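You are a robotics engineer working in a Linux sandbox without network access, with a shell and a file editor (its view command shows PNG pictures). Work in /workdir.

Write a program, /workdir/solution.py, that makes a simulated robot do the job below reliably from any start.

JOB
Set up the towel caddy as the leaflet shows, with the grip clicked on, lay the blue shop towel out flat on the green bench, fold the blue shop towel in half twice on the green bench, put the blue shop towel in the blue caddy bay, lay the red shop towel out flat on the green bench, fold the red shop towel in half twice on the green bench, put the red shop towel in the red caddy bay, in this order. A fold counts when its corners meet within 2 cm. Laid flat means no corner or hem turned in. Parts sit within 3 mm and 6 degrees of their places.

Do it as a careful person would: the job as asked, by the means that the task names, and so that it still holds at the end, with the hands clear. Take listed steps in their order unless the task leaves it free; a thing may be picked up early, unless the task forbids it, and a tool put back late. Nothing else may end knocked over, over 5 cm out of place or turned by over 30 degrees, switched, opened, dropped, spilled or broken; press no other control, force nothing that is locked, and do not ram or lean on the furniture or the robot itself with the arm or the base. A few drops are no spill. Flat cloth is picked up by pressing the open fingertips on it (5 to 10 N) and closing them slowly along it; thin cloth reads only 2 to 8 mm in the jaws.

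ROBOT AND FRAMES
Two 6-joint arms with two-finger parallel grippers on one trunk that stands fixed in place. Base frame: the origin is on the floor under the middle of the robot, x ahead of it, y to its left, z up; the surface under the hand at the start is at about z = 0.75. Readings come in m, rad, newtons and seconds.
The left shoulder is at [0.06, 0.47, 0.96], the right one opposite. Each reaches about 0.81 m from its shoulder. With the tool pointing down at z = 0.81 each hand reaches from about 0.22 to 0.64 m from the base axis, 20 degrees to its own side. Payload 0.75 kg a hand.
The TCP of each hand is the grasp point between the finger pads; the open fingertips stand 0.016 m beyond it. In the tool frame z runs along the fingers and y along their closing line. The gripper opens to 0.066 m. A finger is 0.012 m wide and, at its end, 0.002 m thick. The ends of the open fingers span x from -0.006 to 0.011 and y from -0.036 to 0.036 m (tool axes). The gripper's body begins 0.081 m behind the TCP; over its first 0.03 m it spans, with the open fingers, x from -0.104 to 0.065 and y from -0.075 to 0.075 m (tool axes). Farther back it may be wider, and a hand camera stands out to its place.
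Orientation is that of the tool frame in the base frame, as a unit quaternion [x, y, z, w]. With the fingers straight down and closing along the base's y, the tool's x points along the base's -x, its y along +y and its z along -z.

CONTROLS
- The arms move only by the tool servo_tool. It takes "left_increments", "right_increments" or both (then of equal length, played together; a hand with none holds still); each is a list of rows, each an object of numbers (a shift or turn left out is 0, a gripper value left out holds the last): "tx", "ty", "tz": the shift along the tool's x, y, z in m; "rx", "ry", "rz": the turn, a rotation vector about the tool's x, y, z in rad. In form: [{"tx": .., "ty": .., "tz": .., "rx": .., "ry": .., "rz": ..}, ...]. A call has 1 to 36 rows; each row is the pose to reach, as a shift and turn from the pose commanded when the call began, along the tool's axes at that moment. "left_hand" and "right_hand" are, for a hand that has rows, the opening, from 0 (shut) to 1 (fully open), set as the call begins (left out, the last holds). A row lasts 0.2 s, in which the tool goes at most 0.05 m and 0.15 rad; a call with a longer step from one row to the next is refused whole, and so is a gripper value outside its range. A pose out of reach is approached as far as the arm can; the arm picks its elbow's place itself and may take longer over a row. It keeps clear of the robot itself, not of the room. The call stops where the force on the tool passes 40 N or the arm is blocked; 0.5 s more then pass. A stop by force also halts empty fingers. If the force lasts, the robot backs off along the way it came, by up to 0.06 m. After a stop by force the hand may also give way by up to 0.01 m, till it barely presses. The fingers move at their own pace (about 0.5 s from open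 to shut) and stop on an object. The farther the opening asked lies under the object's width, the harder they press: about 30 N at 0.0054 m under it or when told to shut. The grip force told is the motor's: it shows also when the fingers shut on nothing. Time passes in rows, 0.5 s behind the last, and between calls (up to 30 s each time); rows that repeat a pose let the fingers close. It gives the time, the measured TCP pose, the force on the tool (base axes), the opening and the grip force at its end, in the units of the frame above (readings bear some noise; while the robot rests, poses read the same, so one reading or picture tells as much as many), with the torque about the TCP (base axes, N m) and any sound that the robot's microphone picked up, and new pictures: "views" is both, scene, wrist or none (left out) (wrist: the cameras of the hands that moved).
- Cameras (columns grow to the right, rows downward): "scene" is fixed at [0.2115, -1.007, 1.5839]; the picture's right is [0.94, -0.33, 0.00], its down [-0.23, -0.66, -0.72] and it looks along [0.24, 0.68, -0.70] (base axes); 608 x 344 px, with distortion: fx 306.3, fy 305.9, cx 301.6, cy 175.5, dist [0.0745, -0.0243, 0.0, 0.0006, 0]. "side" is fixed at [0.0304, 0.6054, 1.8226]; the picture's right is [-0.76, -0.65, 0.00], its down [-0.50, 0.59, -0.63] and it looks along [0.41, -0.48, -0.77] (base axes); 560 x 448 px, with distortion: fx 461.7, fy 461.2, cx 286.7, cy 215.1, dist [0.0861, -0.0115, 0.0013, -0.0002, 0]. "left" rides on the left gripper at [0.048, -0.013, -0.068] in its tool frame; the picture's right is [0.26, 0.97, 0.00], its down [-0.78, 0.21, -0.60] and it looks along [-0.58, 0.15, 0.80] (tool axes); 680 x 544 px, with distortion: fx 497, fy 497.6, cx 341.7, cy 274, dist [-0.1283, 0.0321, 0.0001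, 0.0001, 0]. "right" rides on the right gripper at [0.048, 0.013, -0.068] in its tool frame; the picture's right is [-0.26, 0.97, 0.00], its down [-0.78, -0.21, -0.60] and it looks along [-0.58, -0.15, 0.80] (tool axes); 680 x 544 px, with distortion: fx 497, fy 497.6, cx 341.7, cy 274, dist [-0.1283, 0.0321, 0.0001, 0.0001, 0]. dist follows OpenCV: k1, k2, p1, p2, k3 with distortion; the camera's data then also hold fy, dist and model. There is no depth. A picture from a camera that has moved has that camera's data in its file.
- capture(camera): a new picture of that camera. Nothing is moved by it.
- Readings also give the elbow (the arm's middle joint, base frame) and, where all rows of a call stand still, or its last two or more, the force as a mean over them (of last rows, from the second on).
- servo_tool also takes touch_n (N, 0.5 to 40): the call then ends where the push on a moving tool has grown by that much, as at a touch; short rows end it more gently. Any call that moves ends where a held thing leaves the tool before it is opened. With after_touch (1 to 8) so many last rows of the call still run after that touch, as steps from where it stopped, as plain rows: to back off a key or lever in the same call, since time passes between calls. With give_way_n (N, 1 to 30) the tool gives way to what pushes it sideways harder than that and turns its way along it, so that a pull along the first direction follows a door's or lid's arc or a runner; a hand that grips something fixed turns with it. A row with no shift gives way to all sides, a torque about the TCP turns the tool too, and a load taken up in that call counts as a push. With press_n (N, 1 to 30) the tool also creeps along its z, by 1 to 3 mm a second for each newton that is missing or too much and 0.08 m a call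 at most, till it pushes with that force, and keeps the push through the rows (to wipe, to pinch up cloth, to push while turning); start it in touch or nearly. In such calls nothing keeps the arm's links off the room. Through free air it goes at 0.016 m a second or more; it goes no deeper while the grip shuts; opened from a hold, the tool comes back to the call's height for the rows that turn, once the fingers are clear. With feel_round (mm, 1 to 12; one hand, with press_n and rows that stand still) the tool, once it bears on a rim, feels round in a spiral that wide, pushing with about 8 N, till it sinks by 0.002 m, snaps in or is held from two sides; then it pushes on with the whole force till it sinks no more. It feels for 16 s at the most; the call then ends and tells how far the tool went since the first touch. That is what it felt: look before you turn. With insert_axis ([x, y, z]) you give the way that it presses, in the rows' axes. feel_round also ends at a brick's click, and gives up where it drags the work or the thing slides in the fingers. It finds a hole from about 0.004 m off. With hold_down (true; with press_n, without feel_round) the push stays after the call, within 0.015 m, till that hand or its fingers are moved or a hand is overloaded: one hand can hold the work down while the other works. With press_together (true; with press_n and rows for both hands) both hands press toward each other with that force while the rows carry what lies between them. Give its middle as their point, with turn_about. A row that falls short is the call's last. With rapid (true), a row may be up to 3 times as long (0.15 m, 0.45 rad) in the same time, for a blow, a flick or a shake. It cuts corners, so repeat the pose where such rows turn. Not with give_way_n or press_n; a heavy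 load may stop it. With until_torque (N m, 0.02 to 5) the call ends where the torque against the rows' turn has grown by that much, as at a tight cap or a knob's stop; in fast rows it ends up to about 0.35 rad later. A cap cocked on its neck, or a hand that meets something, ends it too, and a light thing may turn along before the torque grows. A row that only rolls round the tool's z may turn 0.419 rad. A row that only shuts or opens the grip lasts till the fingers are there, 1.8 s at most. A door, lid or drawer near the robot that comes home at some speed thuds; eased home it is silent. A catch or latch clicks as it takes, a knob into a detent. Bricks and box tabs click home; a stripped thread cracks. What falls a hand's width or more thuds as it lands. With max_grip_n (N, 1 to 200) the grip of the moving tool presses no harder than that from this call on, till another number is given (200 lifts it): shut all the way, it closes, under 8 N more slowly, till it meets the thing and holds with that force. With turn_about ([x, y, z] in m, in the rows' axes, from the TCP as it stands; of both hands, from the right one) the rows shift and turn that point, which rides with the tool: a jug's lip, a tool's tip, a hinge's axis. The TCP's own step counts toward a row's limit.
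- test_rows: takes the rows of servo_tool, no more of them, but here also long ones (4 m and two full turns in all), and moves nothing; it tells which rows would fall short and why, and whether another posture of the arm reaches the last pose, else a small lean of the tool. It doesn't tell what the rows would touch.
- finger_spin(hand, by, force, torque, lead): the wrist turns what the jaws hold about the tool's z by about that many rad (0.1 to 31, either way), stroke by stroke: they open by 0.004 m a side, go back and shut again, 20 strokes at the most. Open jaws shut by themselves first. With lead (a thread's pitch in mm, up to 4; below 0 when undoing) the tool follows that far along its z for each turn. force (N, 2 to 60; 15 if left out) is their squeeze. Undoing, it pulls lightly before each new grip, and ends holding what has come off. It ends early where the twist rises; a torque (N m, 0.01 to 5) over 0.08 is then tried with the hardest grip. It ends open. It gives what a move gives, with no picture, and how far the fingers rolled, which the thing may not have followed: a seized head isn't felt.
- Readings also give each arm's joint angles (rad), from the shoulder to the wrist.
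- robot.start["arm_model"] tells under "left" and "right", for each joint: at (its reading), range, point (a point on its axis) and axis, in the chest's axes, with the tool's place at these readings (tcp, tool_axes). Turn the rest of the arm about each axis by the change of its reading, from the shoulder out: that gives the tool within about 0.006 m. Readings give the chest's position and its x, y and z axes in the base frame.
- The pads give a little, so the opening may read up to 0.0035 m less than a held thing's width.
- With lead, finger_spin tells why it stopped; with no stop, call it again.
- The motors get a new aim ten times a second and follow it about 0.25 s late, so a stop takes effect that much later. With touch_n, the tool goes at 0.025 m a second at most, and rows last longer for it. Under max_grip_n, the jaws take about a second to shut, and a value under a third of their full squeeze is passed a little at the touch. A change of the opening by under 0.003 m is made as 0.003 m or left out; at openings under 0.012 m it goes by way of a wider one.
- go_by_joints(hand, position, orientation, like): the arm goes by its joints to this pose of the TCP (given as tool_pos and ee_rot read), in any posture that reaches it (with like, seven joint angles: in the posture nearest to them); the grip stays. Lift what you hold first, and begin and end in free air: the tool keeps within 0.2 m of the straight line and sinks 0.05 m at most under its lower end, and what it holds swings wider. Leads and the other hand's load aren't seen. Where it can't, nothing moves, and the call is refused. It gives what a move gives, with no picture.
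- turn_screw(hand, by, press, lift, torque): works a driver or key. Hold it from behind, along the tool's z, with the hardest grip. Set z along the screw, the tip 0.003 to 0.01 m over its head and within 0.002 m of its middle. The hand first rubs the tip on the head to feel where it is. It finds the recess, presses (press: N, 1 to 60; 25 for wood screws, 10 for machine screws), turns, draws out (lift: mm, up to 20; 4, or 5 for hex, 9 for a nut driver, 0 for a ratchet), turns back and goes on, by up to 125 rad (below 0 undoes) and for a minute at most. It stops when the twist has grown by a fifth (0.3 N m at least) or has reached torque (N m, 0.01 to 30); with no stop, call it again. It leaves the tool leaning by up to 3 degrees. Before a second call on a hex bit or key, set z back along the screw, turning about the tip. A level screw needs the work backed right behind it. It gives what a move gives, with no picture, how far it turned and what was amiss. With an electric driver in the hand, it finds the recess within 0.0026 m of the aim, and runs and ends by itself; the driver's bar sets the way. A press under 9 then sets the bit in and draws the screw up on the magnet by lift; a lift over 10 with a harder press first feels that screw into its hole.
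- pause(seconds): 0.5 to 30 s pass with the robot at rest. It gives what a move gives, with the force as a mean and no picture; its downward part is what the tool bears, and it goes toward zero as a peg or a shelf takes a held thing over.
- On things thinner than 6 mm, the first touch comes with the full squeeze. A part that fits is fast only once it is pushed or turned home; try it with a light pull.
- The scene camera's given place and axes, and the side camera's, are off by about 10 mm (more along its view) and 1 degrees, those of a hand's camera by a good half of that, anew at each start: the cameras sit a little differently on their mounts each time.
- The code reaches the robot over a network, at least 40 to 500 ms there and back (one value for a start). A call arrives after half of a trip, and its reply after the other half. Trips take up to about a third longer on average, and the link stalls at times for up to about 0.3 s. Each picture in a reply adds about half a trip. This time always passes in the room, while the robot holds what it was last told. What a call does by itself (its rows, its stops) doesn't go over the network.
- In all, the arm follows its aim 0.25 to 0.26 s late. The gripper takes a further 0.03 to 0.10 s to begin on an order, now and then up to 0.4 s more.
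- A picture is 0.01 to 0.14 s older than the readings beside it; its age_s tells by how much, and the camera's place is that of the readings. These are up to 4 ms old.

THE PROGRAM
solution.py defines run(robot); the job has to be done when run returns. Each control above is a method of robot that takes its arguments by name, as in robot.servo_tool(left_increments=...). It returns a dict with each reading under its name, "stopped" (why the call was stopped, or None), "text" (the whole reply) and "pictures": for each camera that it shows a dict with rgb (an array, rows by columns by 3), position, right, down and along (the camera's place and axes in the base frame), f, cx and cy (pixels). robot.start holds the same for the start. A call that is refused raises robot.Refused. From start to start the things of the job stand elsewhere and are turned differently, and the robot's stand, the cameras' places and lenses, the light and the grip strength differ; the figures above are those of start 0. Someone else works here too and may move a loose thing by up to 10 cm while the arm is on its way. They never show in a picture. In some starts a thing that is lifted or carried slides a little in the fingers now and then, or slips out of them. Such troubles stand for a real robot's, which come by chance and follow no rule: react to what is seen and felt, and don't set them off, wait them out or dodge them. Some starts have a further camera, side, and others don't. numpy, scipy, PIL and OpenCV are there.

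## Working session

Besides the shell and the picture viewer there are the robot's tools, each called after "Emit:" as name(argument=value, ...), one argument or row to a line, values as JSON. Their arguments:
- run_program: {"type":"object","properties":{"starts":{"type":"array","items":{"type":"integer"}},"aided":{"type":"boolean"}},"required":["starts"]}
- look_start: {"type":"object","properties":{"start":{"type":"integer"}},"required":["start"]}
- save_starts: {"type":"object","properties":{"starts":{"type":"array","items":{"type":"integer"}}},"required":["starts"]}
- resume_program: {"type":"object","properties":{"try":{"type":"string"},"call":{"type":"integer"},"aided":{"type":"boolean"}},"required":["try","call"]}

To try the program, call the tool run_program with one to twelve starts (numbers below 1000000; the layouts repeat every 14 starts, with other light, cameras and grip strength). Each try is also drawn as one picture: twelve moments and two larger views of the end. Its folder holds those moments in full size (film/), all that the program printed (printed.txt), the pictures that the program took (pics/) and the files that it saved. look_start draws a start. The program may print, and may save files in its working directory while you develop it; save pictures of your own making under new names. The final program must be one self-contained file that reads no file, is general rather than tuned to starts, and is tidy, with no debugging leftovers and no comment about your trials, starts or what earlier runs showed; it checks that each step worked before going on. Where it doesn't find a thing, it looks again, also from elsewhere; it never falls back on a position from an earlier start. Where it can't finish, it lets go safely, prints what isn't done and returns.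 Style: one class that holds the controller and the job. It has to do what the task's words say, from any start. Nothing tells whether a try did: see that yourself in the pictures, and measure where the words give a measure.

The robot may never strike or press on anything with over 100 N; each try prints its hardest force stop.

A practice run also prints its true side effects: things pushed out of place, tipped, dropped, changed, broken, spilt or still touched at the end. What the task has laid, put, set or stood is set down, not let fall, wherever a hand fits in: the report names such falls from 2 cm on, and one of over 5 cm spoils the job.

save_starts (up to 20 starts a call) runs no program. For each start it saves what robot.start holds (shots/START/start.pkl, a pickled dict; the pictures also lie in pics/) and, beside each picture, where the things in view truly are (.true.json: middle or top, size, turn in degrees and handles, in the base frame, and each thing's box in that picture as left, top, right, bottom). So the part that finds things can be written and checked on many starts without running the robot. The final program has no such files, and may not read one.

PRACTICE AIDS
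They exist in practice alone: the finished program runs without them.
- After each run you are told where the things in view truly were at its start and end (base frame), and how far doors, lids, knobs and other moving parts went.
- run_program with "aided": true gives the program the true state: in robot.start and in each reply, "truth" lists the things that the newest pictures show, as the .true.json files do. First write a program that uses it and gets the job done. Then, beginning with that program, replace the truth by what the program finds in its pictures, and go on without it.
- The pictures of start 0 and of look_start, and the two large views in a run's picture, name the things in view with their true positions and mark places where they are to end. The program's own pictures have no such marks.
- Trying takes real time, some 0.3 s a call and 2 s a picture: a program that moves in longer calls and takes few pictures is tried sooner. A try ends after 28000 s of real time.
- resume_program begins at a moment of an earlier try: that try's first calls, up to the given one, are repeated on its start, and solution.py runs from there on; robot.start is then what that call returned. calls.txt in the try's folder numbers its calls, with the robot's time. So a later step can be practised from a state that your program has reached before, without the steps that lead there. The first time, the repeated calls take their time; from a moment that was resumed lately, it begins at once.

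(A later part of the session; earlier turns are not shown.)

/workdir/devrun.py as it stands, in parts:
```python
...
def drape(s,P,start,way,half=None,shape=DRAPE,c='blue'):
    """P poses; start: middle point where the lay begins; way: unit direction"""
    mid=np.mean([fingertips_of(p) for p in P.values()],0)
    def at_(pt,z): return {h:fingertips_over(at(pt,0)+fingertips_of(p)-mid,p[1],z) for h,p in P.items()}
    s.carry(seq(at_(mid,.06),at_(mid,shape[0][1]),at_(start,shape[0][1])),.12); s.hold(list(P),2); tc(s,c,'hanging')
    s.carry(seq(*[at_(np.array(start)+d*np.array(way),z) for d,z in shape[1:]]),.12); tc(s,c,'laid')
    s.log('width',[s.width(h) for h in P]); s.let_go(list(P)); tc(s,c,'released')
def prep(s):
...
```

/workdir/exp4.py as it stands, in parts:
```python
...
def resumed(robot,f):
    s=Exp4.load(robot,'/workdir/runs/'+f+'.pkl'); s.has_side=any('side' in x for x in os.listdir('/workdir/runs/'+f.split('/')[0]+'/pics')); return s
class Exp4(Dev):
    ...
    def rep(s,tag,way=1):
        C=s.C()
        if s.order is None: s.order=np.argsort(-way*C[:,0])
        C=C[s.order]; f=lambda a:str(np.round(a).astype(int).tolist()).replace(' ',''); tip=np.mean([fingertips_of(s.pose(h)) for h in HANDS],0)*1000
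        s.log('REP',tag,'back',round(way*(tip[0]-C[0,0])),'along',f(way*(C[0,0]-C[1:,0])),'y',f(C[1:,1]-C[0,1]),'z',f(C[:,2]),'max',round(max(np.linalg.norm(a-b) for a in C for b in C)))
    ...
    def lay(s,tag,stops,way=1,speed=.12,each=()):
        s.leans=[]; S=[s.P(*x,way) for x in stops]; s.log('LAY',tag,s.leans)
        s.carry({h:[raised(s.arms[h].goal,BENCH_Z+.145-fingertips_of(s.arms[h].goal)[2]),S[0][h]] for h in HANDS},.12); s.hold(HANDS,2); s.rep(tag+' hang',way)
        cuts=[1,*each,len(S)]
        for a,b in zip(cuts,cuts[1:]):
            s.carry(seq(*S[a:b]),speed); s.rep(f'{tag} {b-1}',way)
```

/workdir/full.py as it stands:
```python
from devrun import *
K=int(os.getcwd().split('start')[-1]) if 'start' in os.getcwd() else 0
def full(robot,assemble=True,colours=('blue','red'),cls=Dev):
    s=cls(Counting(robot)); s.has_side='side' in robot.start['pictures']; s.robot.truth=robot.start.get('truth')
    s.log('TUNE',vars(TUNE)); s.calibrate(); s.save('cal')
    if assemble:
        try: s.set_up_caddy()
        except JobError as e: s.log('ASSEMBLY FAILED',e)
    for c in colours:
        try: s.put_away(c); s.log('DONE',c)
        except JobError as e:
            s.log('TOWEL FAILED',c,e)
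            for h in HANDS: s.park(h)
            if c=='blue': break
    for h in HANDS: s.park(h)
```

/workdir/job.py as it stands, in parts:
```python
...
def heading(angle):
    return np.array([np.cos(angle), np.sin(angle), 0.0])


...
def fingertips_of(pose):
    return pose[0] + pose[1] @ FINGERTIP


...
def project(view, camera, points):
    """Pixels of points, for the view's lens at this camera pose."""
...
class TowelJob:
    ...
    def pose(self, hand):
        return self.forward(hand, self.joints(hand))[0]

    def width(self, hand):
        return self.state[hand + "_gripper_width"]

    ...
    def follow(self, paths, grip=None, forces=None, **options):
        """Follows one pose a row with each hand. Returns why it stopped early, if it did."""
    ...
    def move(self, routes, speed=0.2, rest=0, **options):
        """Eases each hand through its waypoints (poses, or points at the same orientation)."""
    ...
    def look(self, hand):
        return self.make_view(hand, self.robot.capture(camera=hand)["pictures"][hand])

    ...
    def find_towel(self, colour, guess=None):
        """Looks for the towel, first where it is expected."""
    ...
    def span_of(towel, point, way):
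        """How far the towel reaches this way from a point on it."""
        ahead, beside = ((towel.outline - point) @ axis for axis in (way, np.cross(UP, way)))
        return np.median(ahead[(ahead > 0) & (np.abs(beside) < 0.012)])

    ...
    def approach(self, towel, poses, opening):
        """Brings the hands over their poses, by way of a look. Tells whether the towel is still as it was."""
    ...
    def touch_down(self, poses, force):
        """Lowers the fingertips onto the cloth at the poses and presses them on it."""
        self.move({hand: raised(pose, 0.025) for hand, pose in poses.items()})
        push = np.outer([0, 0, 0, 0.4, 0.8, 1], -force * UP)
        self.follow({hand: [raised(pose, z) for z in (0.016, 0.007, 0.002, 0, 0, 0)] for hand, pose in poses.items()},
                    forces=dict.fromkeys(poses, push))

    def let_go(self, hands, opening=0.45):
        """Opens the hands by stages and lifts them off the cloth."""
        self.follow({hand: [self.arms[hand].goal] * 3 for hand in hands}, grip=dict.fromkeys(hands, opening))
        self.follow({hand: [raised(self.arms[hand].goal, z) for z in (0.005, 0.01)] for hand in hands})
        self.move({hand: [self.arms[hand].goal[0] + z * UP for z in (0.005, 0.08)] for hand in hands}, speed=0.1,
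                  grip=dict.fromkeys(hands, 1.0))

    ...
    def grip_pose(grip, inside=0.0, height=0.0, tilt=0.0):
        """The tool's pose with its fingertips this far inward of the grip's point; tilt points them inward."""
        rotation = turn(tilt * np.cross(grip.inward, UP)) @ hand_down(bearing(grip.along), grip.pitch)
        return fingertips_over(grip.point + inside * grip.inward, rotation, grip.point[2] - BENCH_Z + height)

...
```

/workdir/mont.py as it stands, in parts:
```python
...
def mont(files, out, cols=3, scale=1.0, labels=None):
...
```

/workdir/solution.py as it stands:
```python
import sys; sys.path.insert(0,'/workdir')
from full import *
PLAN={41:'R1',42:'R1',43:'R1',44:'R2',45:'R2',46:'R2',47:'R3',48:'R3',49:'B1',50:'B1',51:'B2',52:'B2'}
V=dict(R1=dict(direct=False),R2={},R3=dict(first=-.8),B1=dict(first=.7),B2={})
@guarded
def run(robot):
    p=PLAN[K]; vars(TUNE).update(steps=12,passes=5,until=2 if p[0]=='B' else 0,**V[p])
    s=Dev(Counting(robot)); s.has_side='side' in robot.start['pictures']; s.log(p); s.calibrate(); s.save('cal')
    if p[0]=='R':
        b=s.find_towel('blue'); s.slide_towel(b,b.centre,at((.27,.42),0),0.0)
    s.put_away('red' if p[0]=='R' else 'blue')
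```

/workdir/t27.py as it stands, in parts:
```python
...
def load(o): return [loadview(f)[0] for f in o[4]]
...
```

```bash
cd /workdir && sed -n 1,60p runs/042_start*/solution.py | head -70; for d in runs/042_*; do echo == $d; head -1 $d/log.txt | cut -c1-100; grep -E "SEEN|pinched|swept|TRUE|FOLD" $d/log.txt | tail -7 | sed -e 's/blur.*TRUE/TRUE/' | cut -c1-190; done | head -90
```

```text
import sys; sys.path.insert(0,'/workdir')
from exp1 import *
K=int(os.getcwd().split('start')[-1])
M=('M',)
PLAN={15:(M,M),16:(M,('H',.042,.024)),17:(M,('H',.030,.020)),19:(('H',.042,.024),('H',.042,.024)),20:(('H',.042,.024),M),21:(('H',.030,.020),('H',.030,.020)),
      22:(('H',.056,.026),('H',.050,.026)),23:(('H',.016,.015),('H',.042,.024)),26:(('H',.056,.026),M),27:(M,M)}
@guarded
def run(robot):
    s=Exp(Counting(robot)); s.has_side='side' in robot.start['pictures']
    s.calibrate(); s.save('cal')
    s.want=(2,3); towel=s.spread(s.find_towel('blue'),0); s.want=None; s.mark('flat')
    TUNE.smooth=1; towel=s.smooth(towel); s.mark('smooth')
    towel=s.do_fold(towel,0,PLAN[K][0])
    job.DRAPE[:]=[(0.0,1.32),(.2,1.17),(.7,1.05),(1.3,.9),(1.7,.68),(2.05,.36),(2.3,.07)]; TUNE.ways[1]=(-1,0,.515)
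    if K==27: TUNE.bites=(.03,.05)
    towel=s.do_fold(towel,1,PLAN[K][1])
    if PLAN[K][1][0]=='H': TUNE.ways[1]=(1,0,0)
    s.stow(towel); s.log('stowed',s.is_stowed('blue')); s.log('RESULT 3',s.gaps('blue',2))
import sys; sys.path.insert(0,'/workdir')
from exp1 import *
K=int(os.getcwd().split('start')[-1])
M=('M',)
PLAN={15:(M,M),16:(M,('H',.042,.024)),17:(M,('H',.030,.020)),19:(('H',.042,.024),('H',.042,.024)),20:(('H',.042,.024),M),21:(('H',.030,.020),('H',.030,.020)),
      22:(('H',.056,.026),('H',.050,.026)),23:(('H',.016,.015),('H',.042,.024)),26:(('H',.056,.026),M),27:(M,M)}
@guarded
def run(robot):
    s=Exp(Counting(robot)); s.has_side='side' in robot.start['pictures']
    s.calibrate(); s.save('cal')
    s.want=(2,3); towel=s.spread(s.find_towel('blue'),0); s.want=None; s.mark('flat')
    TUNE.smooth=1; towel=s.smooth(towel); s.mark('smooth')
    towel=s.do_fold(towel,0,PLAN[K][0])
    job.DRAPE[:]=[(0.0,1.32),(.2,1.17),(.7,1.05),(1.3,.9),(1.7,.68),(2.05,.36),(2.3,.07)]; TUNE.ways[1]=(-1,0,.515)
    if K==27: TUNE.bites=(.03,.05)
    towel=s.do_fold(towel,1,PLAN[K][1])
    if PLAN[K][1][0]=='H': TUNE.ways[1]=(1,0,0)
    s.stow(towel); s.log('stowed',s.is_stowed('blue')); s.log('RESULT 3',s.gaps('blue',2))
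import sys; sys.path.insert(0,'/workdir')
from exp1 import *
K=int(os.getcwd().split('start')[-1])
M=('M',)
PLAN={15:(M,M),16:(M,('H',.042,.024)),17:(M,('H',.030,.020)),19:(('H',.042,.024),('H',.042,.024)),20:(('H',.042,.024),M),21:(('H',.030,.020),('H',.030,.020)),
      22:(('H',.056,.026),('H',.050,.026)),23:(('H',.016,.015),('H',.042,.024)),26:(('H',.056,.026),M),27:(M,M)}
@guarded
def run(robot):
    s=Exp(Counting(robot)); s.has_side='side' in robot.start['pictures']
    s.calibrate(); s.save('cal')
    s.want=(2,3); towel=s.spread(s.find_towel('blue'),0); s.want=None; s.mark('flat')
    TUNE.smooth=1; towel=s.smooth(towel); s.mark('smooth')
    towel=s.do_fold(towel,0,PLAN[K][0])
    job.DRAPE[:]=[(0.0,1.32),(.2,1.17),(.7,1.05),(1.3,.9),(1.7,.68),(2.05,.36),(2.3,.07)]; TUNE.ways[1]=(-1,0,.515)
    if K==27: TUNE.bites=(.03,.05)
    towel=s.do_fold(towel,1,PLAN[K][1])
    if PLAN[K][1][0]=='H': TUNE.ways[1]=(1,0,0)
    s.stow(towel); s.log('stowed',s.is_stowed('blue')); s.log('RESULT 3',s.gaps('blue',2))
import sys; sys.path.insert(0,'/workdir')
from exp1 import *
K=int(os.getcwd().split('start')[-1])
M=('M',)
PLAN={15:(M,M),16:(M,('H',.042,.024)),17:(M,('H',.030,.020)),19:(('H',.042,.024),('H',.042,.024)),20:(('H',.042,.024),M),21:(('H',.030,.020),('H',.030,.020)),
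      22:(('H',.056,.026),('H',.050,.026)),23:(('H',.016,.015),('H',.042,.024)),26:(('H',.056,.026),M),27:(M,M)}
== runs/042_start15
[33 64s] calibration 15 [282, 186, 180, 197, 159, 163, 184, 225, 236, 124, 200, 263, 102, 251, 165] 
[167 306s] TRUE laid [[371, 48, 1], [369, 69, 1], [384, 51, 9], [342, 50, 1]] 0.24 0.788 maxd 43
[178 326s] SEEN blue area 0.28 sides [141, 110, 153, 136] TRUE [[[363, 41, 1], [359, 62, 1], [377, 46, 9], [334, 40, 1]], 0.28, 0.785, 'maxd', 44]
[193 351s] swept [[[-1.8, 1.4, 0.199], 0.0078]]
[194 351s] TRUE scooped [[367, 41, 1], [363, 61, 1], [374, 42, 11], [338, 39, 1]] 0.23 0.786 maxd 37
[199 358s] TRUE carried [[249, -241, 22], [246, -234, 26], [249, -204, 31], [249, -253, 47]] 0.08 0.926 maxd 52
[201 364s] TRUE in bay [[247, -316, 13], [243, -316, 16], [249, -317, 24], [248, -341, 10]] 0.2 0.803 maxd 28
[208 374s] SEEN blue area 0.247 sides [132, 122, 148, 123] TRUE [[[247, -314, 9], [242, -314, 11], [247, -314, 19], [248, -340, 10]], 0.22, 0.802, 'maxd', 28]
== runs/042_start16
[33 60s] calibration 15 [292, 160, 207, 169, 155, 173, 187, 209, 235, 85, 194, 264, 207, 158] 13 [0.
[168 286s] TRUE laid [[295, -63, 15], [275, -80, 1], [264, -89, 4], [289, -47, 32]] 0.27 0.784 maxd 56
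[179 304s] SEEN blue area 0.273 sides [156, 128, 141, 118] TRUE [[[284, -60, 23], [275, -79, 1], [264, -89, 3], [246, -41, 7]], 0.28, 0.773, 'maxd', 51]
[193 323s] swept [[[1.7, -1.6, 0.541], 0.0053]]
[194 323s] TRUE scooped [[279, -55, 21], [268, -73, 1], [254, -81, 2], [244, -30, 7]] 0.23 0.786 maxd 52
[199 331s] TRUE carried [[304, -172, 88], [287, -210, 63], [280, -183, 55], [321, -193, 50]] 0.1 0.933 maxd 49
[201 336s] TRUE in bay [[290, -324, 33], [258, -313, 14], [261, -310, 28], [310, -299, 17]] 0.18 0.808 maxd 54
[208 346s] SEEN blue area 0.234 sides [121, 144, 123, 128] TRUE [[[292, -321, 34], [260, -312, 18], [264, -309, 33], [311, -298, 16]], 0.21, 0.808, 'maxd', 53]
== runs/042_start17
[33 52s] calibration 15 [286, 167, 178, 175, 156, 155, 185, 193, 234, 77, 171, 270, 235, 162] 11 [0.
[110 166s] SEEN blue area 0.863 sides [267, 226, 271, 264] TRUE [[[291, 133, 1], [320, -138, 1], [550, -154, 1], [557, 120, 1]], 0.89, 0.77, 'maxd', 387]
[118 181s] pinched [[[-0.98, -0.141, -1.1], 0.0022, 0.35], [[4.9, 0.215, 2.7], 0.0022, 0.35]]
[119 181s] TRUE pinched [[310, 146, 1], [318, -130, 1], [541, -153, 1], [543, 124, 1]] 0.83 0.769 maxd 378
[122 185s] TRUE hanging [[540, 138, 25], [458, -116, 1], [481, -162, 67], [525, 106, 28]] 0.19 0.903 maxd 309
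[124 188s] TRUE laid [[388, 150, 2], [402, -113, 1], [342, -170, 1], [389, 102, 3]] 0.55 0.769 maxd 323
[135 205s] SEEN blue area 0.551 sides [261, 150, 274, 126] TRUE [[[388, 150, 2], [402, -113, 1], [346, -168, 1], [388, 102, 3]], 0.55, 0.77, 'maxd', 321]
[153 232s] SEEN blue area 0.544 sides [114, 270, 151, 274] TRUE [[[250, 75, 2], [511, 34, 1], [553, -34, 1], [297, 63, 3]], 0.56, 0.77, 'maxd', 322]
== runs/042_start19
[33 58s] calibration 15 [282, 160, 165, 158, 155, 140, 178, 172, 208, 95, 183, 247, 72, 237, 167] 13
[169 273s] TRUE laid [[358, -5, 17], [274, 51, 4], [270, 42, 16], [297, 20, 36]] 0.24 0.786 maxd 102
[180 290s] SEEN blue area 0.253 sides [124, 136, 126, 140] TRUE [[[361, 0, 8], [274, 51, 3], [270, 45, 13], [259, 35, 16]], 0.26, 0.776, 'maxd', 108]
[194 309s] swept [[[1.5, -0.947, 1.6], 0.0065]]
[195 309s] TRUE scooped [[347, 2, 16], [281, 55, 2], [274, 51, 11], [260, 40, 12]] 0.21 0.782 maxd 95
[200 316s] TRUE carried [[371, -182, 61], [341, -220, 35], [377, -204, 50], [368, -201, 46]] 0.09 0.929 maxd 55
[202 321s] TRUE in bay [[369, -309, 16], [338, -290, 9], [372, -304, 13], [361, -296, 16]] 0.17 0.802 maxd 37
[209 331s] SEEN blue area 0.219 sides [128, 132, 117, 126] TRUE [[[371, -308, 16], [340, -289, 9], [375, -304, 13], [363, -295, 15]], 0.2, 0.8, 'maxd', 38]
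== runs/042_start20
[33 54s] calibration 15 [302, 187, 190, 169, 157, 162, 180, 204, 226, 95, 200, 251, 260, 173] 12 [0.
[154 240s] SEEN blue area 0.482 sides [135, 272, 130, 274] TRUE [[[265, -80, 1], [540, -82, 2], [539, -74, 17], [267, -59, 17]], 0.49, 0.767, 'maxd', 275]
[162 252s] pinched [[[0.355, 0.81, 1.2], 0.0097, 0.45], [[4.2, 1.9, 3.1], 0.0042, 0.7]]
[163 252s] TRUE pinched [[298, -84, 1], [515, -81, 2], [514, -72, 17], [299, -61, 17]] 0.39 0.778 maxd 217
[166 257s] TRUE hanging [[502, -87, 29], [518, -77, 31], [529, -77, 34], [485, -60, 31]] 0.09 0.919 maxd 47
[168 260s] TRUE laid [[376, -81, 1], [376, -82, 6], [377, -74, 22], [368, -68, 1]] 0.22 0.789 maxd 24
[179 277s] SEEN blue area 0.256 sides [122, 143, 132, 142] TRUE [[[353, -58, 1], [353, -58, 6], [355, -49, 21], [347, -44, 1]], 0.26, 0.777, 'maxd', 22]
[197 303s] SEEN blue area 0.258 sides [142, 120, 142, 134] TRUE [[[409, -84, 1], [409, -83, 6], [410, -75, 21], [401, -71, 1]], 0.27, 0.777, 'maxd', 22]
== runs/042_start21
[33 56s] calibration 15 [296, 172, 206, 173, 163, 153, 188, 204, 229, 96, 196, 265, 78, 237, 182] 10
[169 269s] TRUE laid [[252, -67, 1], [288, -52, 6], [278, -83, 24], [254, -65, 4]] 0.25 0.776 maxd 39
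[180 286s] SEEN blue area 0.252 sides [150, 135, 141, 122] TRUE [[[252, -67, 1], [283, -63, 28], [239, -80, 5], [254, -66, 3]], 0.26, 0.781, 'maxd', 52]
[194 305s] swept [[[1.9, -1.2, 0.217], 0.0071]]
[195 305s] TRUE scooped [[247, -66, 1], [262, -60, 30], [234, -79, 5], [249, -65, 3]] 0.22 0.787 maxd 42
[200 312s] TRUE carried [[287, -224, 65], [302, -182, 84], [288, -204, 56], [298, -212, 66]] 0.09 0.936 maxd 48
[202 317s] TRUE in bay [[270, -320, 7], [276, -326, 31], [269, -305, 13], [276, -320, 9]] 0.19 0.804 maxd 29
[209 327s] SEEN blue area 0.24 sides [111, 155, 127, 131] TRUE [[[270, -319, 7], [275, -326, 32], [268, -304, 12], [276, -319, 9]], 0.22, 0.8, 'maxd', 31]
== runs/042_start22
[33 67s] calibration 15 [285, 180, 199, 174, 161, 151, 184, 193, 228, 92, 185, 278, 251, 170] 14 [1.
[172 322s] SEEN blue area 0.464 sides [147, 257, 156, 154] TRUE [[[429, 116, 1], [383, -143, 2], [553, -14, 1], [454, 68, 7]], 0.48, 0.797, 'maxd', 263]
[190 352s] SEEN blue area 0.479 sides [149, 262, 158, 162] TRUE [[[358, 125, 1], [344, -141, 2], [512, -2, 1], [392, 83, 7]], 0.5, 0.794, 'maxd', 266]
[204 376s] swept [[[1.0, -1.8, 1.4], 0.0028]]
[205 376s] TRUE scooped [[345, 127, 1], [343, -141, 2], [462, -13, 11], [382, 89, 6]] 0.45 0.788 maxd 268
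[210 384s] TRUE carried [[326, -63, 1], [368, -200, 1], [348, -228, 135], [342, -112, 3]] 0.24 0.927 maxd 214
[212 390s] TRUE in bay [[329, -179, 1], [319, -271, 4], [328, -419, 18], [367, -233, 51]] 0.31 0.819 maxd 241
[219 401s] SEEN blue area 0.305 sides [229, 82, 193, 130] TRUE [[[330, -178, 1], [320, -278, 1], [320, -433, 12], [367, -229, 23]], 0.31, 0.814, 'maxd', 255]
== runs/042_start23
[33 50s] calibration 15 [305, 156, 199, 180, 157, 153, 187, 212, 231, 166, 273, 229, 159] 11 [3.3, 1
[169 244s] TRUE laid [[264, -68, 1], [283, -64, 38], [264, -73, 13], [266, -61, 8]] 0.25 0.788 maxd 42
[180 260s] SEEN blue area 0.262 sides [121, 149, 125, 143] TRUE [[[263, -72, 1], [263, -75, 21], [269, -90, 1], [264, -67, 6]], 0.27, 0.779, 'maxd', 26]
[194 276s] swept [[[1.7, -0.82, 1.3], 0.0074]]
[195 276s] TRUE scooped [[270, -79, 1], [268, -81, 18], [279, -99, 1], [270, -74, 6]] 0.21 0.783 maxd 27
[200 283s] TRUE carried [[293, -225, 61], [290, -187, 71], [272, -198, 76], [301, -204, 66]] 0.1 0.93 maxd 39
[202 287s] TRUE in bay [[271, -317, 9], [271, -318, 29], [250, -326, 28], [274, -319, 13]] 0.17 0.806 maxd 30
[209 297s] SEEN blue area 0.218 sides [103, 135, 112, 163] TRUE [[[271, -315, 10], [271, -313, 27], [248, -326, 25], [274, -317, 13]], 0.2, 0.803, 'maxd', 30]
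== runs/042_start26
[33 60s] calibration 15 [283, 185, 199, 192, 186, 170, 189, 195, 253, 182, 273, 244, 154] 12 [0.779,
[48 84s] SEEN blue area 0.231 sides [213, 67, 231, 50] TRUE [[[320, 310, 1], [263, 245, 1], [245, 111, 1], [380, 222, 1]], 0.24, 0.808, 'maxd', 213]
[66 112s] SEEN blue area 0.259 sides [48, 215, 105, 205] TRUE [[[285, 92, 1], [301, 3, 1], [387, -99, 1], [414, 77, 1]], 0.28, 0.786, 'maxd', 217]
[74 125s] pinched [[[0.44, -1.3, -0.895], 0.0019, 0.55], [[1.2, 2.5, 2.2], 0.0023, 0.45]]
[88 152s] SEEN blue area 0.944 sides [264, 264, 264, 268] TRUE [[[289, 134, 1], [294, -133, 11], [554, -150, 3], [557, 119, 11]], 0.96, 0.762, 'maxd', 388]
[101 170s] swept [[[1.6, 0.724, 0.0485], 0.0638], [[-0.0101, 0.992, 2.0], 0.0642]]
[110 186s] SEEN blue area 0.947 sides [270, 264, 266, 267] TRUE [[[291, 135, 1], [288, -138, 3], [554, -152, 2], [558, 119, 11]], 0.96, 0.761, 'maxd', 389]
== runs/042_start27
[33 60s] calibration 15 [281, 149, 174, 171, 143, 167, 190, 220, 221, 96, 192, 265, 105, 234, 160] 1
[170 290s] TRUE laid [[370, 29, 1], [378, 49, 1], [367, 65, 1], [351, 41, 1]] 0.25 0.783 maxd 36
[185 311s] SEEN blue area 0.279 sides [136, 128, 137, 138] TRUE [[[371, 29, 1], [379, 49, 1], [370, 62, 1], [351, 40, 1]], 0.29, 0.784, 'maxd', 33]
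[200 333s] swept [[[-2.9, 1.5, 1.0], 0.0033]]
[201 333s] TRUE scooped [[366, 26, 1], [375, 47, 1], [365, 57, 1], [347, 38, 1]] 0.23 0.792 maxd 31
[206 340s] TRUE carried [[283, -184, 56], [274, -183, 47], [278, -173, 60], [276, -217, 51]] 0.1 0.939 maxd 45
[208 345s] TRUE in bay [[264, -292, 18], [264, -279, 22], [259, -293, 28], [258, -293, 11]] 0.18 0.814 maxd 19
[215 355s] SEEN blue area 0.209 sides [142, 114, 120, 112] TRUE [[[267, -289, 21], [268, -274, 24], [258, -283, 27], [260, -291, 15]], 0.2, 0.808, 'maxd', 21]
```

```bash
cd /workdir && cat > solution.py <<'EOF'
import sys; sys.path.insert(0,'/workdir')
from exp4 import *
V=[(.020,[(.030,.04),(.023,.04),(.017,.04),(.014,-.3),(.008,-.25)]),
   (.034,[(.044,.04),(.036,.04),(.030,.04),(.030,-.6),(.024,-.6),(.016,-.35),(.008,0)]),
   (.048,[(.058,.03),(.050,.03),(.042,.03),(.042,-.7),(.046,-.7),(.036,-.7),(.024,-.5),(.008,0)]),
   (.018,[(.028,.05),(.021,.05),(.014,.05),(.014,-.4),(.008,-.3)])]
@guarded
def run(robot):
    s=resumed(robot,'055_start49/blue_183')
    for k,((pin,prof),x) in enumerate(zip(V,(.31,.40,.49,.355))):
        towel=s.find_towel('blue',WORK); inward=np.array([0,-1.,0]); p=at((x,0.0),0.002)
        p=p-inward*(s.span_of(towel,p,-inward)-pin)
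        g=SimpleNamespace(point=p,along=heading(0.0),inward=inward,pitch=0.0)
        P=lambda w,t:{'left':s.grip_pose(g,-w/2*np.cos(t),-w/2*np.sin(t),t)}
        s.approach(towel,P(*prof[0]),prof[0][0]/JAW); s.touch_down(P(*prof[0]),4); last=prof[0]
        for j,(w,t) in enumerate(prof[1:]):
            n=int(abs(t-last[1])/.13)+1
            s.follow({'left':[P(w,tt)['left'] for tt in np.linspace(last[1],t,n+1)[1:]]},forces={'left':-4*UP},grip={'left':w/JAW}); last=(w,t)
            s.log(k,j,w,t,s.width('left'),gap(P(w,t)['left'],s.pose('left'))*1000)
            if j:
                v=s.look('left'); u=project(v,v.camera,fingertips_of(s.pose('left')))[0].astype(int)
                cv2.imwrite(f'c_{k}_{j}.png',cv2.copyMakeBorder(v.rgb[...,::-1],200,200,200,200,0)[u[1]+200-110:u[1]+200+110,u[0]+200-160:u[0]+200+160][::-1,::-1])
        s.follow({'left':[P(prof[0][0],0)['left']]*3},grip={'left':prof[0][0]/JAW})
        s.move({'left':s.pose('left')[0]+.08*UP})
    s.find_towel('blue',WORK)
EOF
cat mont.py
```

```text
import sys, cv2, numpy as np
def mont(files, out, cols=3, scale=1.0, labels=None):
    ims=[cv2.imread(f) if isinstance(f,str) else f for f in files]
    ims=[cv2.resize(i,None,fx=scale,fy=scale,interpolation=cv2.INTER_AREA if scale<1 else cv2.INTER_CUBIC) for i in ims]
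    h=max(i.shape[0] for i in ims); w=max(i.shape[1] for i in ims)
    rows=(len(ims)+cols-1)//cols
    M=np.zeros((rows*h,cols*w,3),np.uint8)
    for k,i in enumerate(ims):
        r,c=divmod(k,cols); M[r*h:r*h+i.shape[0],c*w:c*w+i.shape[1]]=i
        lab=labels[k] if labels else (files[k][-28:] if isinstance(files[k],str) else str(k))
        cv2.putText(M,lab,(c*w+3,r*h+14),cv2.FONT_HERSHEY_SIMPLEX,0.45,(0,255,255),1)
    cv2.imwrite(out,M)
if __name__=='__main__':
    mont(sys.argv[4:],sys.argv[1],int(sys.argv[2]),float(sys.argv[3]))
```

Emit:
resume_program(
  try="055_start49",
  call=183,
  aided=true,
)

```text
start 49: the program ran to its end; ended at 434 s after 40 calls; force stops 1, the hardest at 40 N; side effects: blue towel is still touched; picture: runs/056_start49/film.png
truly, at the start (base frame, m): towel caddy middle [0.423, -0.407, 0.772], turned -100.0 degrees; caddy divider middle [0.61, -0.44, 0.792], turned -100.0 degrees; blue name clip middle [0.287, -0.384, 0.776], turned -100.0 degrees; red name clip middle [0.381, -0.4, 0.776], turned -100.0 degrees; divider grip middle [0.472, -0.416, 0.769], turned -100.0 degrees; blue shop towel middle [0.296, 0.231, 0.768], its own corners [[0.32, 0.31, 0.751], [0.263, 0.245, 0.751], [0.245, 0.111, 0.751], [0.38, 0.222, 0.751]], 24% lying open; green bench top [0.52, -0.05, 0.75], turned -90.0 degrees; blue caddy bay top [0.324, -0.391, 0.756], turned -100.0 degrees; red shop towel middle [0.499, 0.257, 0.767], its own corners [[0.396, 0.221, 0.752], [0.456, 0.223, 0.751], [0.594, 0.3, 0.751], [0.478, 0.359, 0.751]], 28% lying open; red caddy bay top [0.515, -0.423, 0.756], turned -100.0 degrees
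truly, at the end (base frame, m): towel caddy middle [0.423, -0.407, 0.772], turned -100.0 degrees; caddy divider middle [0.61, -0.44, 0.792], turned -100.0 degrees; blue name clip middle [0.287, -0.384, 0.776], turned -100.0 degrees; red name clip middle [0.381, -0.4, 0.776], turned -100.0 degrees; divider grip middle [0.472, -0.416, 0.769], turned -100.0 degrees; blue shop towel middle [0.398, -0.011, 0.752], its own corners [[0.258, 0.052, 0.751], [0.533, 0.056, 0.751], [0.538, 0.055, 0.756], [0.265, 0.053, 0.761]], 50% lying open; green bench top [0.52, -0.05, 0.75], turned -90.0 degrees; blue caddy bay top [0.324, -0.391, 0.756], turned -100.0 degrees; red shop towel middle [0.499, 0.257, 0.767], its own corners [[0.396, 0.221, 0.752], [0.456, 0.223, 0.751], [0.594, 0.3, 0.751], [0.478, 0.359, 0.751]], 28% lying open; red caddy bay top [0.515, -0.423, 0.756], turned -100.0 degrees; mug middle [0.39, -0.77, 0.972], turned -120.0 degrees; mug middle [0.57, -0.75, 0.972], turned -160.0 degrees
FAILED see log
```

```bash
cd /workdir && cut -c1-200 runs/056_start49/log.txt | tail -32; python3 -c "
import glob,mont
F=sorted(glob.glob('runs/056_start49/c_*.png')); mont.mont(F,'v/a.png',4,1.0,[f[-9:] for f in F])"
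```

```text
[191 382s] SEEN blue area 0.5 sides [123, 277, 133, 280] blur [1.6, 3.4, 2.6, 3.0] doubt [0.9, 1.7, 1.8, 4.1, 4.2] TRUE [[[257, 61, 1], [535, 54, 1], [539, 53, 6], [263, 63, 10]], 0.52, 0.763, 'maxd',
[194 386s] unmoved 3255 0.0 2093 0.0
[197 392s] 0 0 0.023 0.04 0.0222 [0.485, 0.894, 0.456, 4.5, 2.7, -0.216]
[198 393s] 0 1 0.017 0.04 0.017 [0.803, 1.0, 0.432, 2.6, 0.752, -0.255]
[200] TEXT ['stopped in row 3 (left hand): the held thing left the tool; the commanded pose is now the measured one']
[200 396s] MISS stopped in row 3 (left hand): the held thing left the tool; the commanded pose is now the measured one {'left': [1.0, 0.0, 1.0]}
[200 396s] 0 2 0.014 -0.3 0.0135 [1.1, 0.2, 1.1, -3.1, -7.0, 0.634]
[203 399s] 0 3 0.008 -0.25 0.0085 [1.4, 0.928, 1.8, -4.0, -0.467, 2.4]
[215 422s] SEEN blue area 0.498 sides [277, 132, 273, 133] blur [3.0, 2.2, 2.6, 3.1] doubt [0.6, 1.7, 2.0, 3.8, 4.0] TRUE [[[257, 51, 1], [531, 56, 1], [536, 55, 6], [263, 53, 12]], 0.52, 0.762, 'maxd
[218 426s] unmoved 3874 0.0 1555 0.0
[221 432s] 1 0 0.036 0.04 0.0357 [-0.0478, 2.2, -0.0761, 4.5, -1.3, 2.1]
[222 433s] 1 1 0.03 0.04 0.0295 [0.957, 1.4, 0.0193, 6.3, 2.9, 1.7]
Traceback (most recent call last):
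  File "/workdir/devrun.py", line 69, in run
    try: f(robot)
         ~^^^^^^^
  File "solution.py", line 18, in run
    s.follow({'left':[P(w,tt)['left'] for tt in np.linspace(last[1],t,n+1)[1:]]},forces={'left':-4*UP},grip={'left':w/JAW}); last=(w,t)
    ~~~~~~~~^^^^^^^^^^^^^^^^^^^^^^^^^^^^^^^^^^^^^^^^^^^^^^^^^^^^^^^^^^^^^^^^^^^^^^^^^^^^^^^^^^^^^^^^^^^^^^^^^^^^^^^^^^^^^^^
  File "/workdir/devrun.py", line 37, in follow
    o=super().follow(paths,*a,**k)
  File "/workdir/job.py", line 421, in follow
    commands[hand], arm.way = self.commands(hand, path, np.broadcast_to(push, (len(path), 3)))
                              ~~~~~~~~~~~~~^^^^^^^^^^^^^^^^^^^^^^^^^^^^^^^^^^^^^^^^^^^^^^^^^^^
  File "/workdir/job.py", line 351, in commands
    raise JobError(f"the {hand} hand cannot reach {np.round(pose[0], 2)}")
job.JobError: the left hand cannot reach [0.4  0.03 0.77]
```

View /workdir/v/a.png

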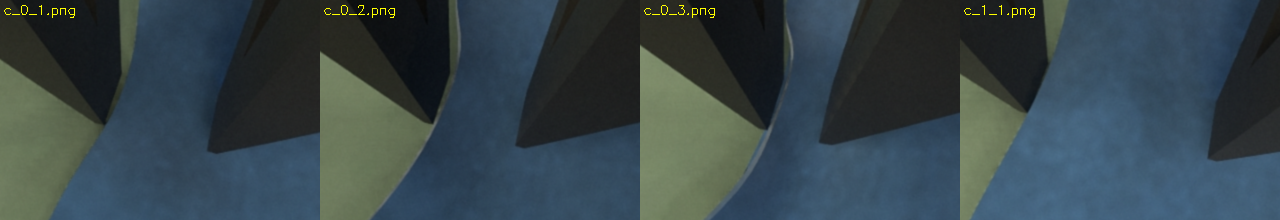

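```bash
cd /workdir && cat > solution.py <<'EOF'
import sys; sys.path.insert(0,'/workdir')
from exp4 import *
V=[(.034,[(.044,.04),(.036,.04),(.030,.04),(.030,-.55),(.022,-.55),(.014,-.35),(0,-.1)]),
   (.048,[(.058,.03),(.050,.03),(.043,.03),(.043,-.6),(.034,-.6),(.020,-.5),(0,-.1)]),
   (.024,[(.034,.04),(.027,.04),(.021,.04),(.021,-.5),(.017,-.5),(.013,-.5),(0,-.1)])]
H='right'
@guarded
def run(robot):
    s=resumed(robot,'055_start49/blue_183')
    for k,((pin,prof),x) in enumerate(zip(V,(.31,.40,.49))):
        towel=s.find_towel('blue',WORK); inward=np.array([0,-1.,0]); p=at((x,0.0),0.002)
        p=p-inward*(s.span_of(towel,p,-inward)-pin)
        g=SimpleNamespace(point=p,along=heading(0.0),inward=inward,pitch=0.0 if x<.42 else .3)
        P=lambda w,t:{H:s.grip_pose(g,-w/2*np.cos(t),-w/2*np.sin(t),t)}
        s.approach(towel,P(*prof[0]),prof[0][0]/JAW); s.touch_down(P(*prof[0]),6); last=prof[0]
        def pic(j):
            v=s.look(H); u=project(v,v.camera,fingertips_of(s.pose(H)))[0].astype(int)
            cv2.imwrite(f'c_{k}_{j}.png',cv2.copyMakeBorder(v.rgb[...,::-1],200,200,200,200,0)[u[1]+200-130:u[1]+200+110,u[0]+200-150:u[0]+200+150][::-1,::-1])
        for j,(w,t) in enumerate(prof[1:]):
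            n=int(abs(t-last[1])/.13)+1
            s.follow({H:[P(w,tt)[H] for tt in np.linspace(last[1],t,n+1)[1:]]+[P(w,t)[H]]},forces={H:-6*UP},grip={H:w/JAW}); last=(w,t)
            s.log(k,j,w,t,s.width(H),gap(P(w,t)[H],s.pose(H))*1000)
            if j: pic(j)
        s.follow({H:[P(prof[0][0],0)[H]]*3},grip={H:prof[0][0]/JAW})
        s.move({H:s.pose(H)[0]+.08*UP})
    s.find_towel('blue',WORK)
EOF
```

```text
(no output)
```

Emit:
resume_program(
  try="055_start49",
  call=183,
  aided=true,
)

```text
start 49: the program ran to its end; ended at 431 s after 36 calls; force stops 0; side effects: none; picture: runs/057_start49/film.png
truly, at the start (base frame, m): towel caddy middle [0.423, -0.407, 0.772], turned -100.0 degrees; caddy divider middle [0.61, -0.44, 0.792], turned -100.0 degrees; blue name clip middle [0.287, -0.384, 0.776], turned -100.0 degrees; red name clip middle [0.381, -0.4, 0.776], turned -100.0 degrees; divider grip middle [0.472, -0.416, 0.769], turned -100.0 degrees; blue shop towel middle [0.296, 0.231, 0.768], its own corners [[0.32, 0.31, 0.751], [0.263, 0.245, 0.751], [0.245, 0.111, 0.751], [0.38, 0.222, 0.751]], 24% lying open; green bench top [0.52, -0.05, 0.75], turned -90.0 degrees; blue caddy bay top [0.324, -0.391, 0.756], turned -100.0 degrees; red shop towel middle [0.499, 0.257, 0.767], its own corners [[0.396, 0.221, 0.752], [0.456, 0.223, 0.751], [0.594, 0.3, 0.751], [0.478, 0.359, 0.751]], 28% lying open; red caddy bay top [0.515, -0.423, 0.756], turned -100.0 degrees
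truly, at the end (base frame, m): towel caddy middle [0.423, -0.407, 0.772], turned -100.0 degrees; caddy divider middle [0.61, -0.44, 0.792], turned -100.0 degrees; blue name clip middle [0.287, -0.384, 0.776], turned -100.0 degrees; red name clip middle [0.381, -0.4, 0.776], turned -100.0 degrees; divider grip middle [0.472, -0.416, 0.769], turned -100.0 degrees; blue shop towel middle [0.397, -0.01, 0.752], its own corners [[0.257, 0.055, 0.751], [0.532, 0.055, 0.751], [0.536, 0.055, 0.756], [0.264, 0.053, 0.765]], 51% lying open; green bench top [0.52, -0.05, 0.75], turned -90.0 degrees; blue caddy bay top [0.324, -0.391, 0.756], turned -100.0 degrees; red shop towel middle [0.499, 0.257, 0.767], its own corners [[0.396, 0.221, 0.752], [0.456, 0.223, 0.751], [0.594, 0.3, 0.751], [0.478, 0.359, 0.751]], 28% lying open; red caddy bay top [0.515, -0.423, 0.756], turned -100.0 degrees; mug middle [0.39, -0.77, 0.972], turned -120.0 degrees; mug middle [0.57, -0.75, 0.972], turned -160.0 degrees
FAILED see log
```

```bash
cd /workdir; cut -c1-170 runs/057_start49/log.txt | grep -v unmoved| tail -32; python3 -c "
import glob,mont
F=sorted(glob.glob('runs/057_start49/c_*.png')); mont.mont(F,'v/a.png',5,1.0,[f[-9:] for f in F])"
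```

```text
[191 382s] SEEN blue area 0.499 sides [124, 277, 134, 280] blur [1.6, 3.2, 2.5, 2.9] doubt [0.5, 1.6, 1.7, 4.0, 4.1] TRUE [[[257, 61, 1], [535, 54, 1], [539, 53, 6], [263
[198 395s] 0 0 0.036 0.04 0.0362 [-0.967, -0.911, 0.0622, -2.6, 2.9, 0.318]
[199 397s] 0 1 0.03 0.04 0.0293 [-0.861, -0.54, 0.112, -0.547, -0.767, -0.206]
[201 401s] 0 2 0.03 -0.55 0.03 [-0.334, -1.2, 1.1, -4.2, -2.6, 5.9]
[203 403s] 0 3 0.022 -0.55 0.0208 [-1.1, -0.152, 0.451, 0.0845, 3.5, 1.9]
[205 405s] 0 4 0.014 -0.35 0.0127 [-1.6, 1.2, 0.388, 3.7, 1.1, -0.165]
[207 407s] 0 5 0 -0.1 0.0 [-2.3, 1.9, 0.241, 5.2, -1.4, -1.0]
[218 427s] SEEN blue area 0.5 sides [126, 279, 133, 278] blur [2.1, 2.9, 3.1, 4.6] doubt [0.7, 1.7, 2.5, 4.1, 4.1] TRUE [[[257, 55, 1], [532, 55, 1], [536, 55, 6], [264, 
Traceback (most recent call last):
  File "/workdir/devrun.py", line 69, in run
    try: f(robot)
         ~^^^^^^^
  File "solution.py", line 15, in run
    s.approach(towel,P(*prof[0]),prof[0][0]/JAW); s.touch_down(P(*prof[0]),6); last=prof[0]
    ~~~~~~~~~~^^^^^^^^^^^^^^^^^^^^^^^^^^^^^^^^^^
  File "/workdir/job.py", line 1207, in approach
    self.jump(hand, (pose[0] + 0.08 * UP + 0.02 * unit(pose[0] - middle), pose[1]))
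    ~~~~~~~~~^^^^^^^^^^^^^^^^^^^^^^^^^^^^^^^^^^^^^^^^^^^^^^^^^^^^^^^^^^^^^^^^^^^^^^
  File "/workdir/job.py", line 394, in jump
    raise JobError(f"the {hand} hand cannot reach {np.round(pose[0], 2)}")
job.JobError: the right hand cannot reach [0.4  0.03 0.85]
```

View /workdir/v/a.png

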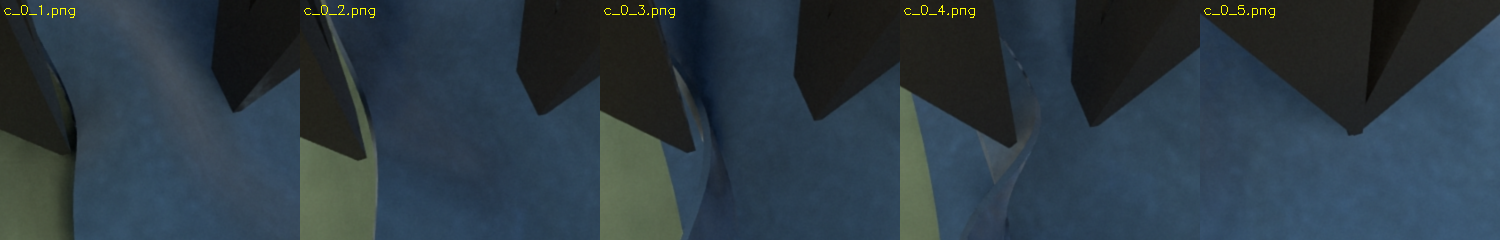

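```bash
cd /workdir
cat >> exp4.py <<'EOF'
    def jerk(s,tag,stops,way=1):
        s.leans=[]; S=[s.P(*x,way) for x in stops]; t=s.robot.t
        o=s.follow(seq(*S),rapid=True); s.log('JERK',tag,o,s.leans,s.robot.t-t,[s.width(h) for h in HANDS]); s.rep(tag+' jerked',way)
EOF
cat > solution.py <<'EOF'
import sys; sys.path.insert(0,'/workdir')
from exp4 import *
@guarded
def run(robot):
    s=resumed(robot,'054_start35/pinched')
    A=[(.25,.14,.8),(.265,.122,.8),(.31,.109,.8),(.355,.094,.7),(.385,.065,.5),(.40,.035,.3),(.41,.015,.2)]
    s.lay('A',A); s.jerk('A',[(.40,.015,.2),(.40,.015,.2),(.51,.015,.2),(.53,.012,.1),(.53,.012,.1)])
    s.lay('B',A[:3]); s.jerk('B',[(.42,.05,.5),(.50,.015,.2),(.53,.012,.1),(.53,.012,.1)])
    s.lay('C',A[:4]); s.jerk('C',[(.47,.03,.3),(.52,.012,.1),(.53,.012,.1)])
    s.lay('D',A[:2]); s.jerk('D',[(.39,.08,.7),(.50,.02,.3),(.53,.012,.1),(.53,.012,.1)])
    s.lay('E',[(.25,.14,.8),(.26,.115,.8),(.30,.09,.8),(.33,.06,.6),(.35,.025,.3),(.365,.012,.2)])
    s.jerk('E',[(.35,.02,.2),(.35,.02,.2),(.488,.012,.2),(.53,.012,.1),(.53,.012,.1)])
    s.let_go(HANDS,.25); s.rep('released')
EOF
python3 - <<'EOF'
import pickle,sys
sys.path.insert(0,'/workdir')
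d,n=pickle.load(open('/workdir/runs/054_start35/pinched.pkl','rb')); print(n,list(d))
EOF
```

```text
329 ['chance', 'arms', 'caddy', 'held', 'laid', 'has_side', 'colour', 'g', 'mid', 'sq']
```

Emit:
resume_program(
  try="054_start35",
  call=329,
  aided=true,
)

```text
start 35: the program ran to its end; ended at 529 s after 39 calls; force stops 0; side effects: none; picture: runs/058_start35/film.png
truly, at the start (base frame, m): towel caddy middle [0.422, -0.408, 0.772], turned -100.0 degrees; caddy divider middle [0.61, -0.44, 0.792], turned -100.0 degrees; blue name clip middle [0.286, -0.384, 0.776], turned -100.0 degrees; red name clip middle [0.381, -0.4, 0.776], turned -100.0 degrees; divider grip middle [0.472, -0.416, 0.769], turned -100.0 degrees; blue shop towel middle [0.297, 0.231, 0.768], its own corners [[0.32, 0.31, 0.751], [0.263, 0.245, 0.751], [0.245, 0.111, 0.751], [0.38, 0.222, 0.751]], 24% lying open; green bench top [0.52, -0.05, 0.75], turned -90.0 degrees; blue caddy bay top [0.324, -0.391, 0.756], turned -100.0 degrees; red shop towel middle [0.499, 0.257, 0.767], its own corners [[0.396, 0.22, 0.752], [0.456, 0.223, 0.751], [0.594, 0.3, 0.751], [0.478, 0.359, 0.751]], 28% lying open; red caddy bay top [0.515, -0.424, 0.756], turned -100.0 degrees; towel caddy leaflet middle [0.759, -0.38, 0.883], turned -90.0 degrees
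truly, at the end (base frame, m): towel caddy middle [0.419, -0.407, 0.772], turned -100.0 degrees; caddy divider middle [0.419, -0.407, 0.792], turned -100.0 degrees; blue name clip middle [0.218, -0.373, 0.785], turned -100.0 degrees; red name clip middle [0.618, -0.443, 0.785], turned -100.0 degrees; divider grip middle [0.419, -0.407, 0.829], turned -100.0 degrees; blue shop towel middle [0.487, -0.009, 0.756], its own corners [[0.419, -0.072, 0.751], [0.413, -0.065, 0.751], [0.41, -0.065, 0.757], [0.435, -0.075, 0.751]], 26% lying open; green bench top [0.52, -0.05, 0.75], turned -90.0 degrees; blue caddy bay top [0.32, -0.39, 0.756], turned -100.0 degrees; red shop towel middle [0.499, 0.257, 0.767], its own corners [[0.396, 0.22, 0.752], [0.456, 0.223, 0.751], [0.594, 0.3, 0.751], [0.478, 0.359, 0.751]], 28% lying open; red caddy bay top [0.511, -0.423, 0.756], turned -100.0 degrees; towel caddy leaflet middle [0.759, -0.38, 0.883], turned -90.0 degrees
```

```bash
cd /workdir; cut -c1-170 runs/058_start35/log.txt | grep -v -E "unmoved|LAY"| tail -32
```

```text
[332 484s] REP A hang back -2 along [5,11,28] y [1,6,-6] z [30,24,35,39] max 30
[334 487s] REP A 6 back 88 along [15,16,17] y [2,9,7] z [1,1,3,7] max 19
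[335 489s] JERK A None [0.2, 0.2, 0.2, 0.1, 0.1] 1.9 [0.003, 0.0038]
[336 489s] REP A jerked back 88 along [15,17,18] y [3,9,8] z [1,1,3,7] max 21
[339 495s] REP B hang back -1 along [1,8,25] y [1,5,-5] z [31,23,34,39] max 29
[341 497s] REP B 2 back 14 along [20,22,21] y [-5,2,-5] z [1,1,2,7] max 22
[342 498s] JERK B None [0.5, 0.2, 0.1, 0.1] 1.7 [0.003, 0.0038]
[343 498s] REP B jerked back 90 along [16,15,17] y [2,9,8] z [1,1,3,7] max 20
[346 504s] REP C hang back 1 along [2,9,24] y [-1,4,-7] z [29,21,32,38] max 28
[348 506s] REP C 3 back 47 along [15,17,11] y [0,8,0] z [2,1,1,3] max 19
[349 507s] JERK C None [0.3, 0.1, 0.1] 1.3 [0.003, 0.0034]
[350 507s] REP C jerked back 89 along [16,17,16] y [2,10,7] z [1,1,4,6] max 20
[353 512s] REP D hang back 3 along [0,8,23] y [0,4,-7] z [29,21,31,38] max 29
[355 513s] REP D 1 back 1 along [0,7,26] y [0,4,-7] z [10,2,13,20] max 32
[356 515s] MISS None {'left': [-8.0, 1.0, 4.0], 'right': [-2.0, -2.0, 2.0]}
[356 515s] JERK D None [0.7, 0.25, 0.1, 0.1] 1.8 [0.003, 0.0034]
[357 515s] REP D jerked back 85 along [15,15,15] y [0,9,6] z [1,1,4,6] max 18
[360 520s] REP E hang back 3 along [0,7,27] y [0,4,-8] z [31,21,32,41] max 35
[362 523s] REP E 5 back 89 along [17,23,27] y [1,8,7] z [1,1,1,6] max 28
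[363 525s] MISS None {'left': [1.0, 1.0, 2.0], 'right': [-7.0, 1.0, 3.0]}
[363 525s] JERK E None [0.2, 0.2, 0.2, 0.1, 0.1] 2.0 [0.003, 0.0034]
[364 525s] REP E jerked back 91 along [17,23,27] y [2,10,9] z [1,1,1,5] max 29
[365 526s] MISS None {'left': [1.0, -1.0, 1.0], 'right': [-6.0, 1.0, 2.0]}
[368 529s] REP released back 95 along [16,22,25] y [3,10,10] z [1,1,1,7] max 28
```

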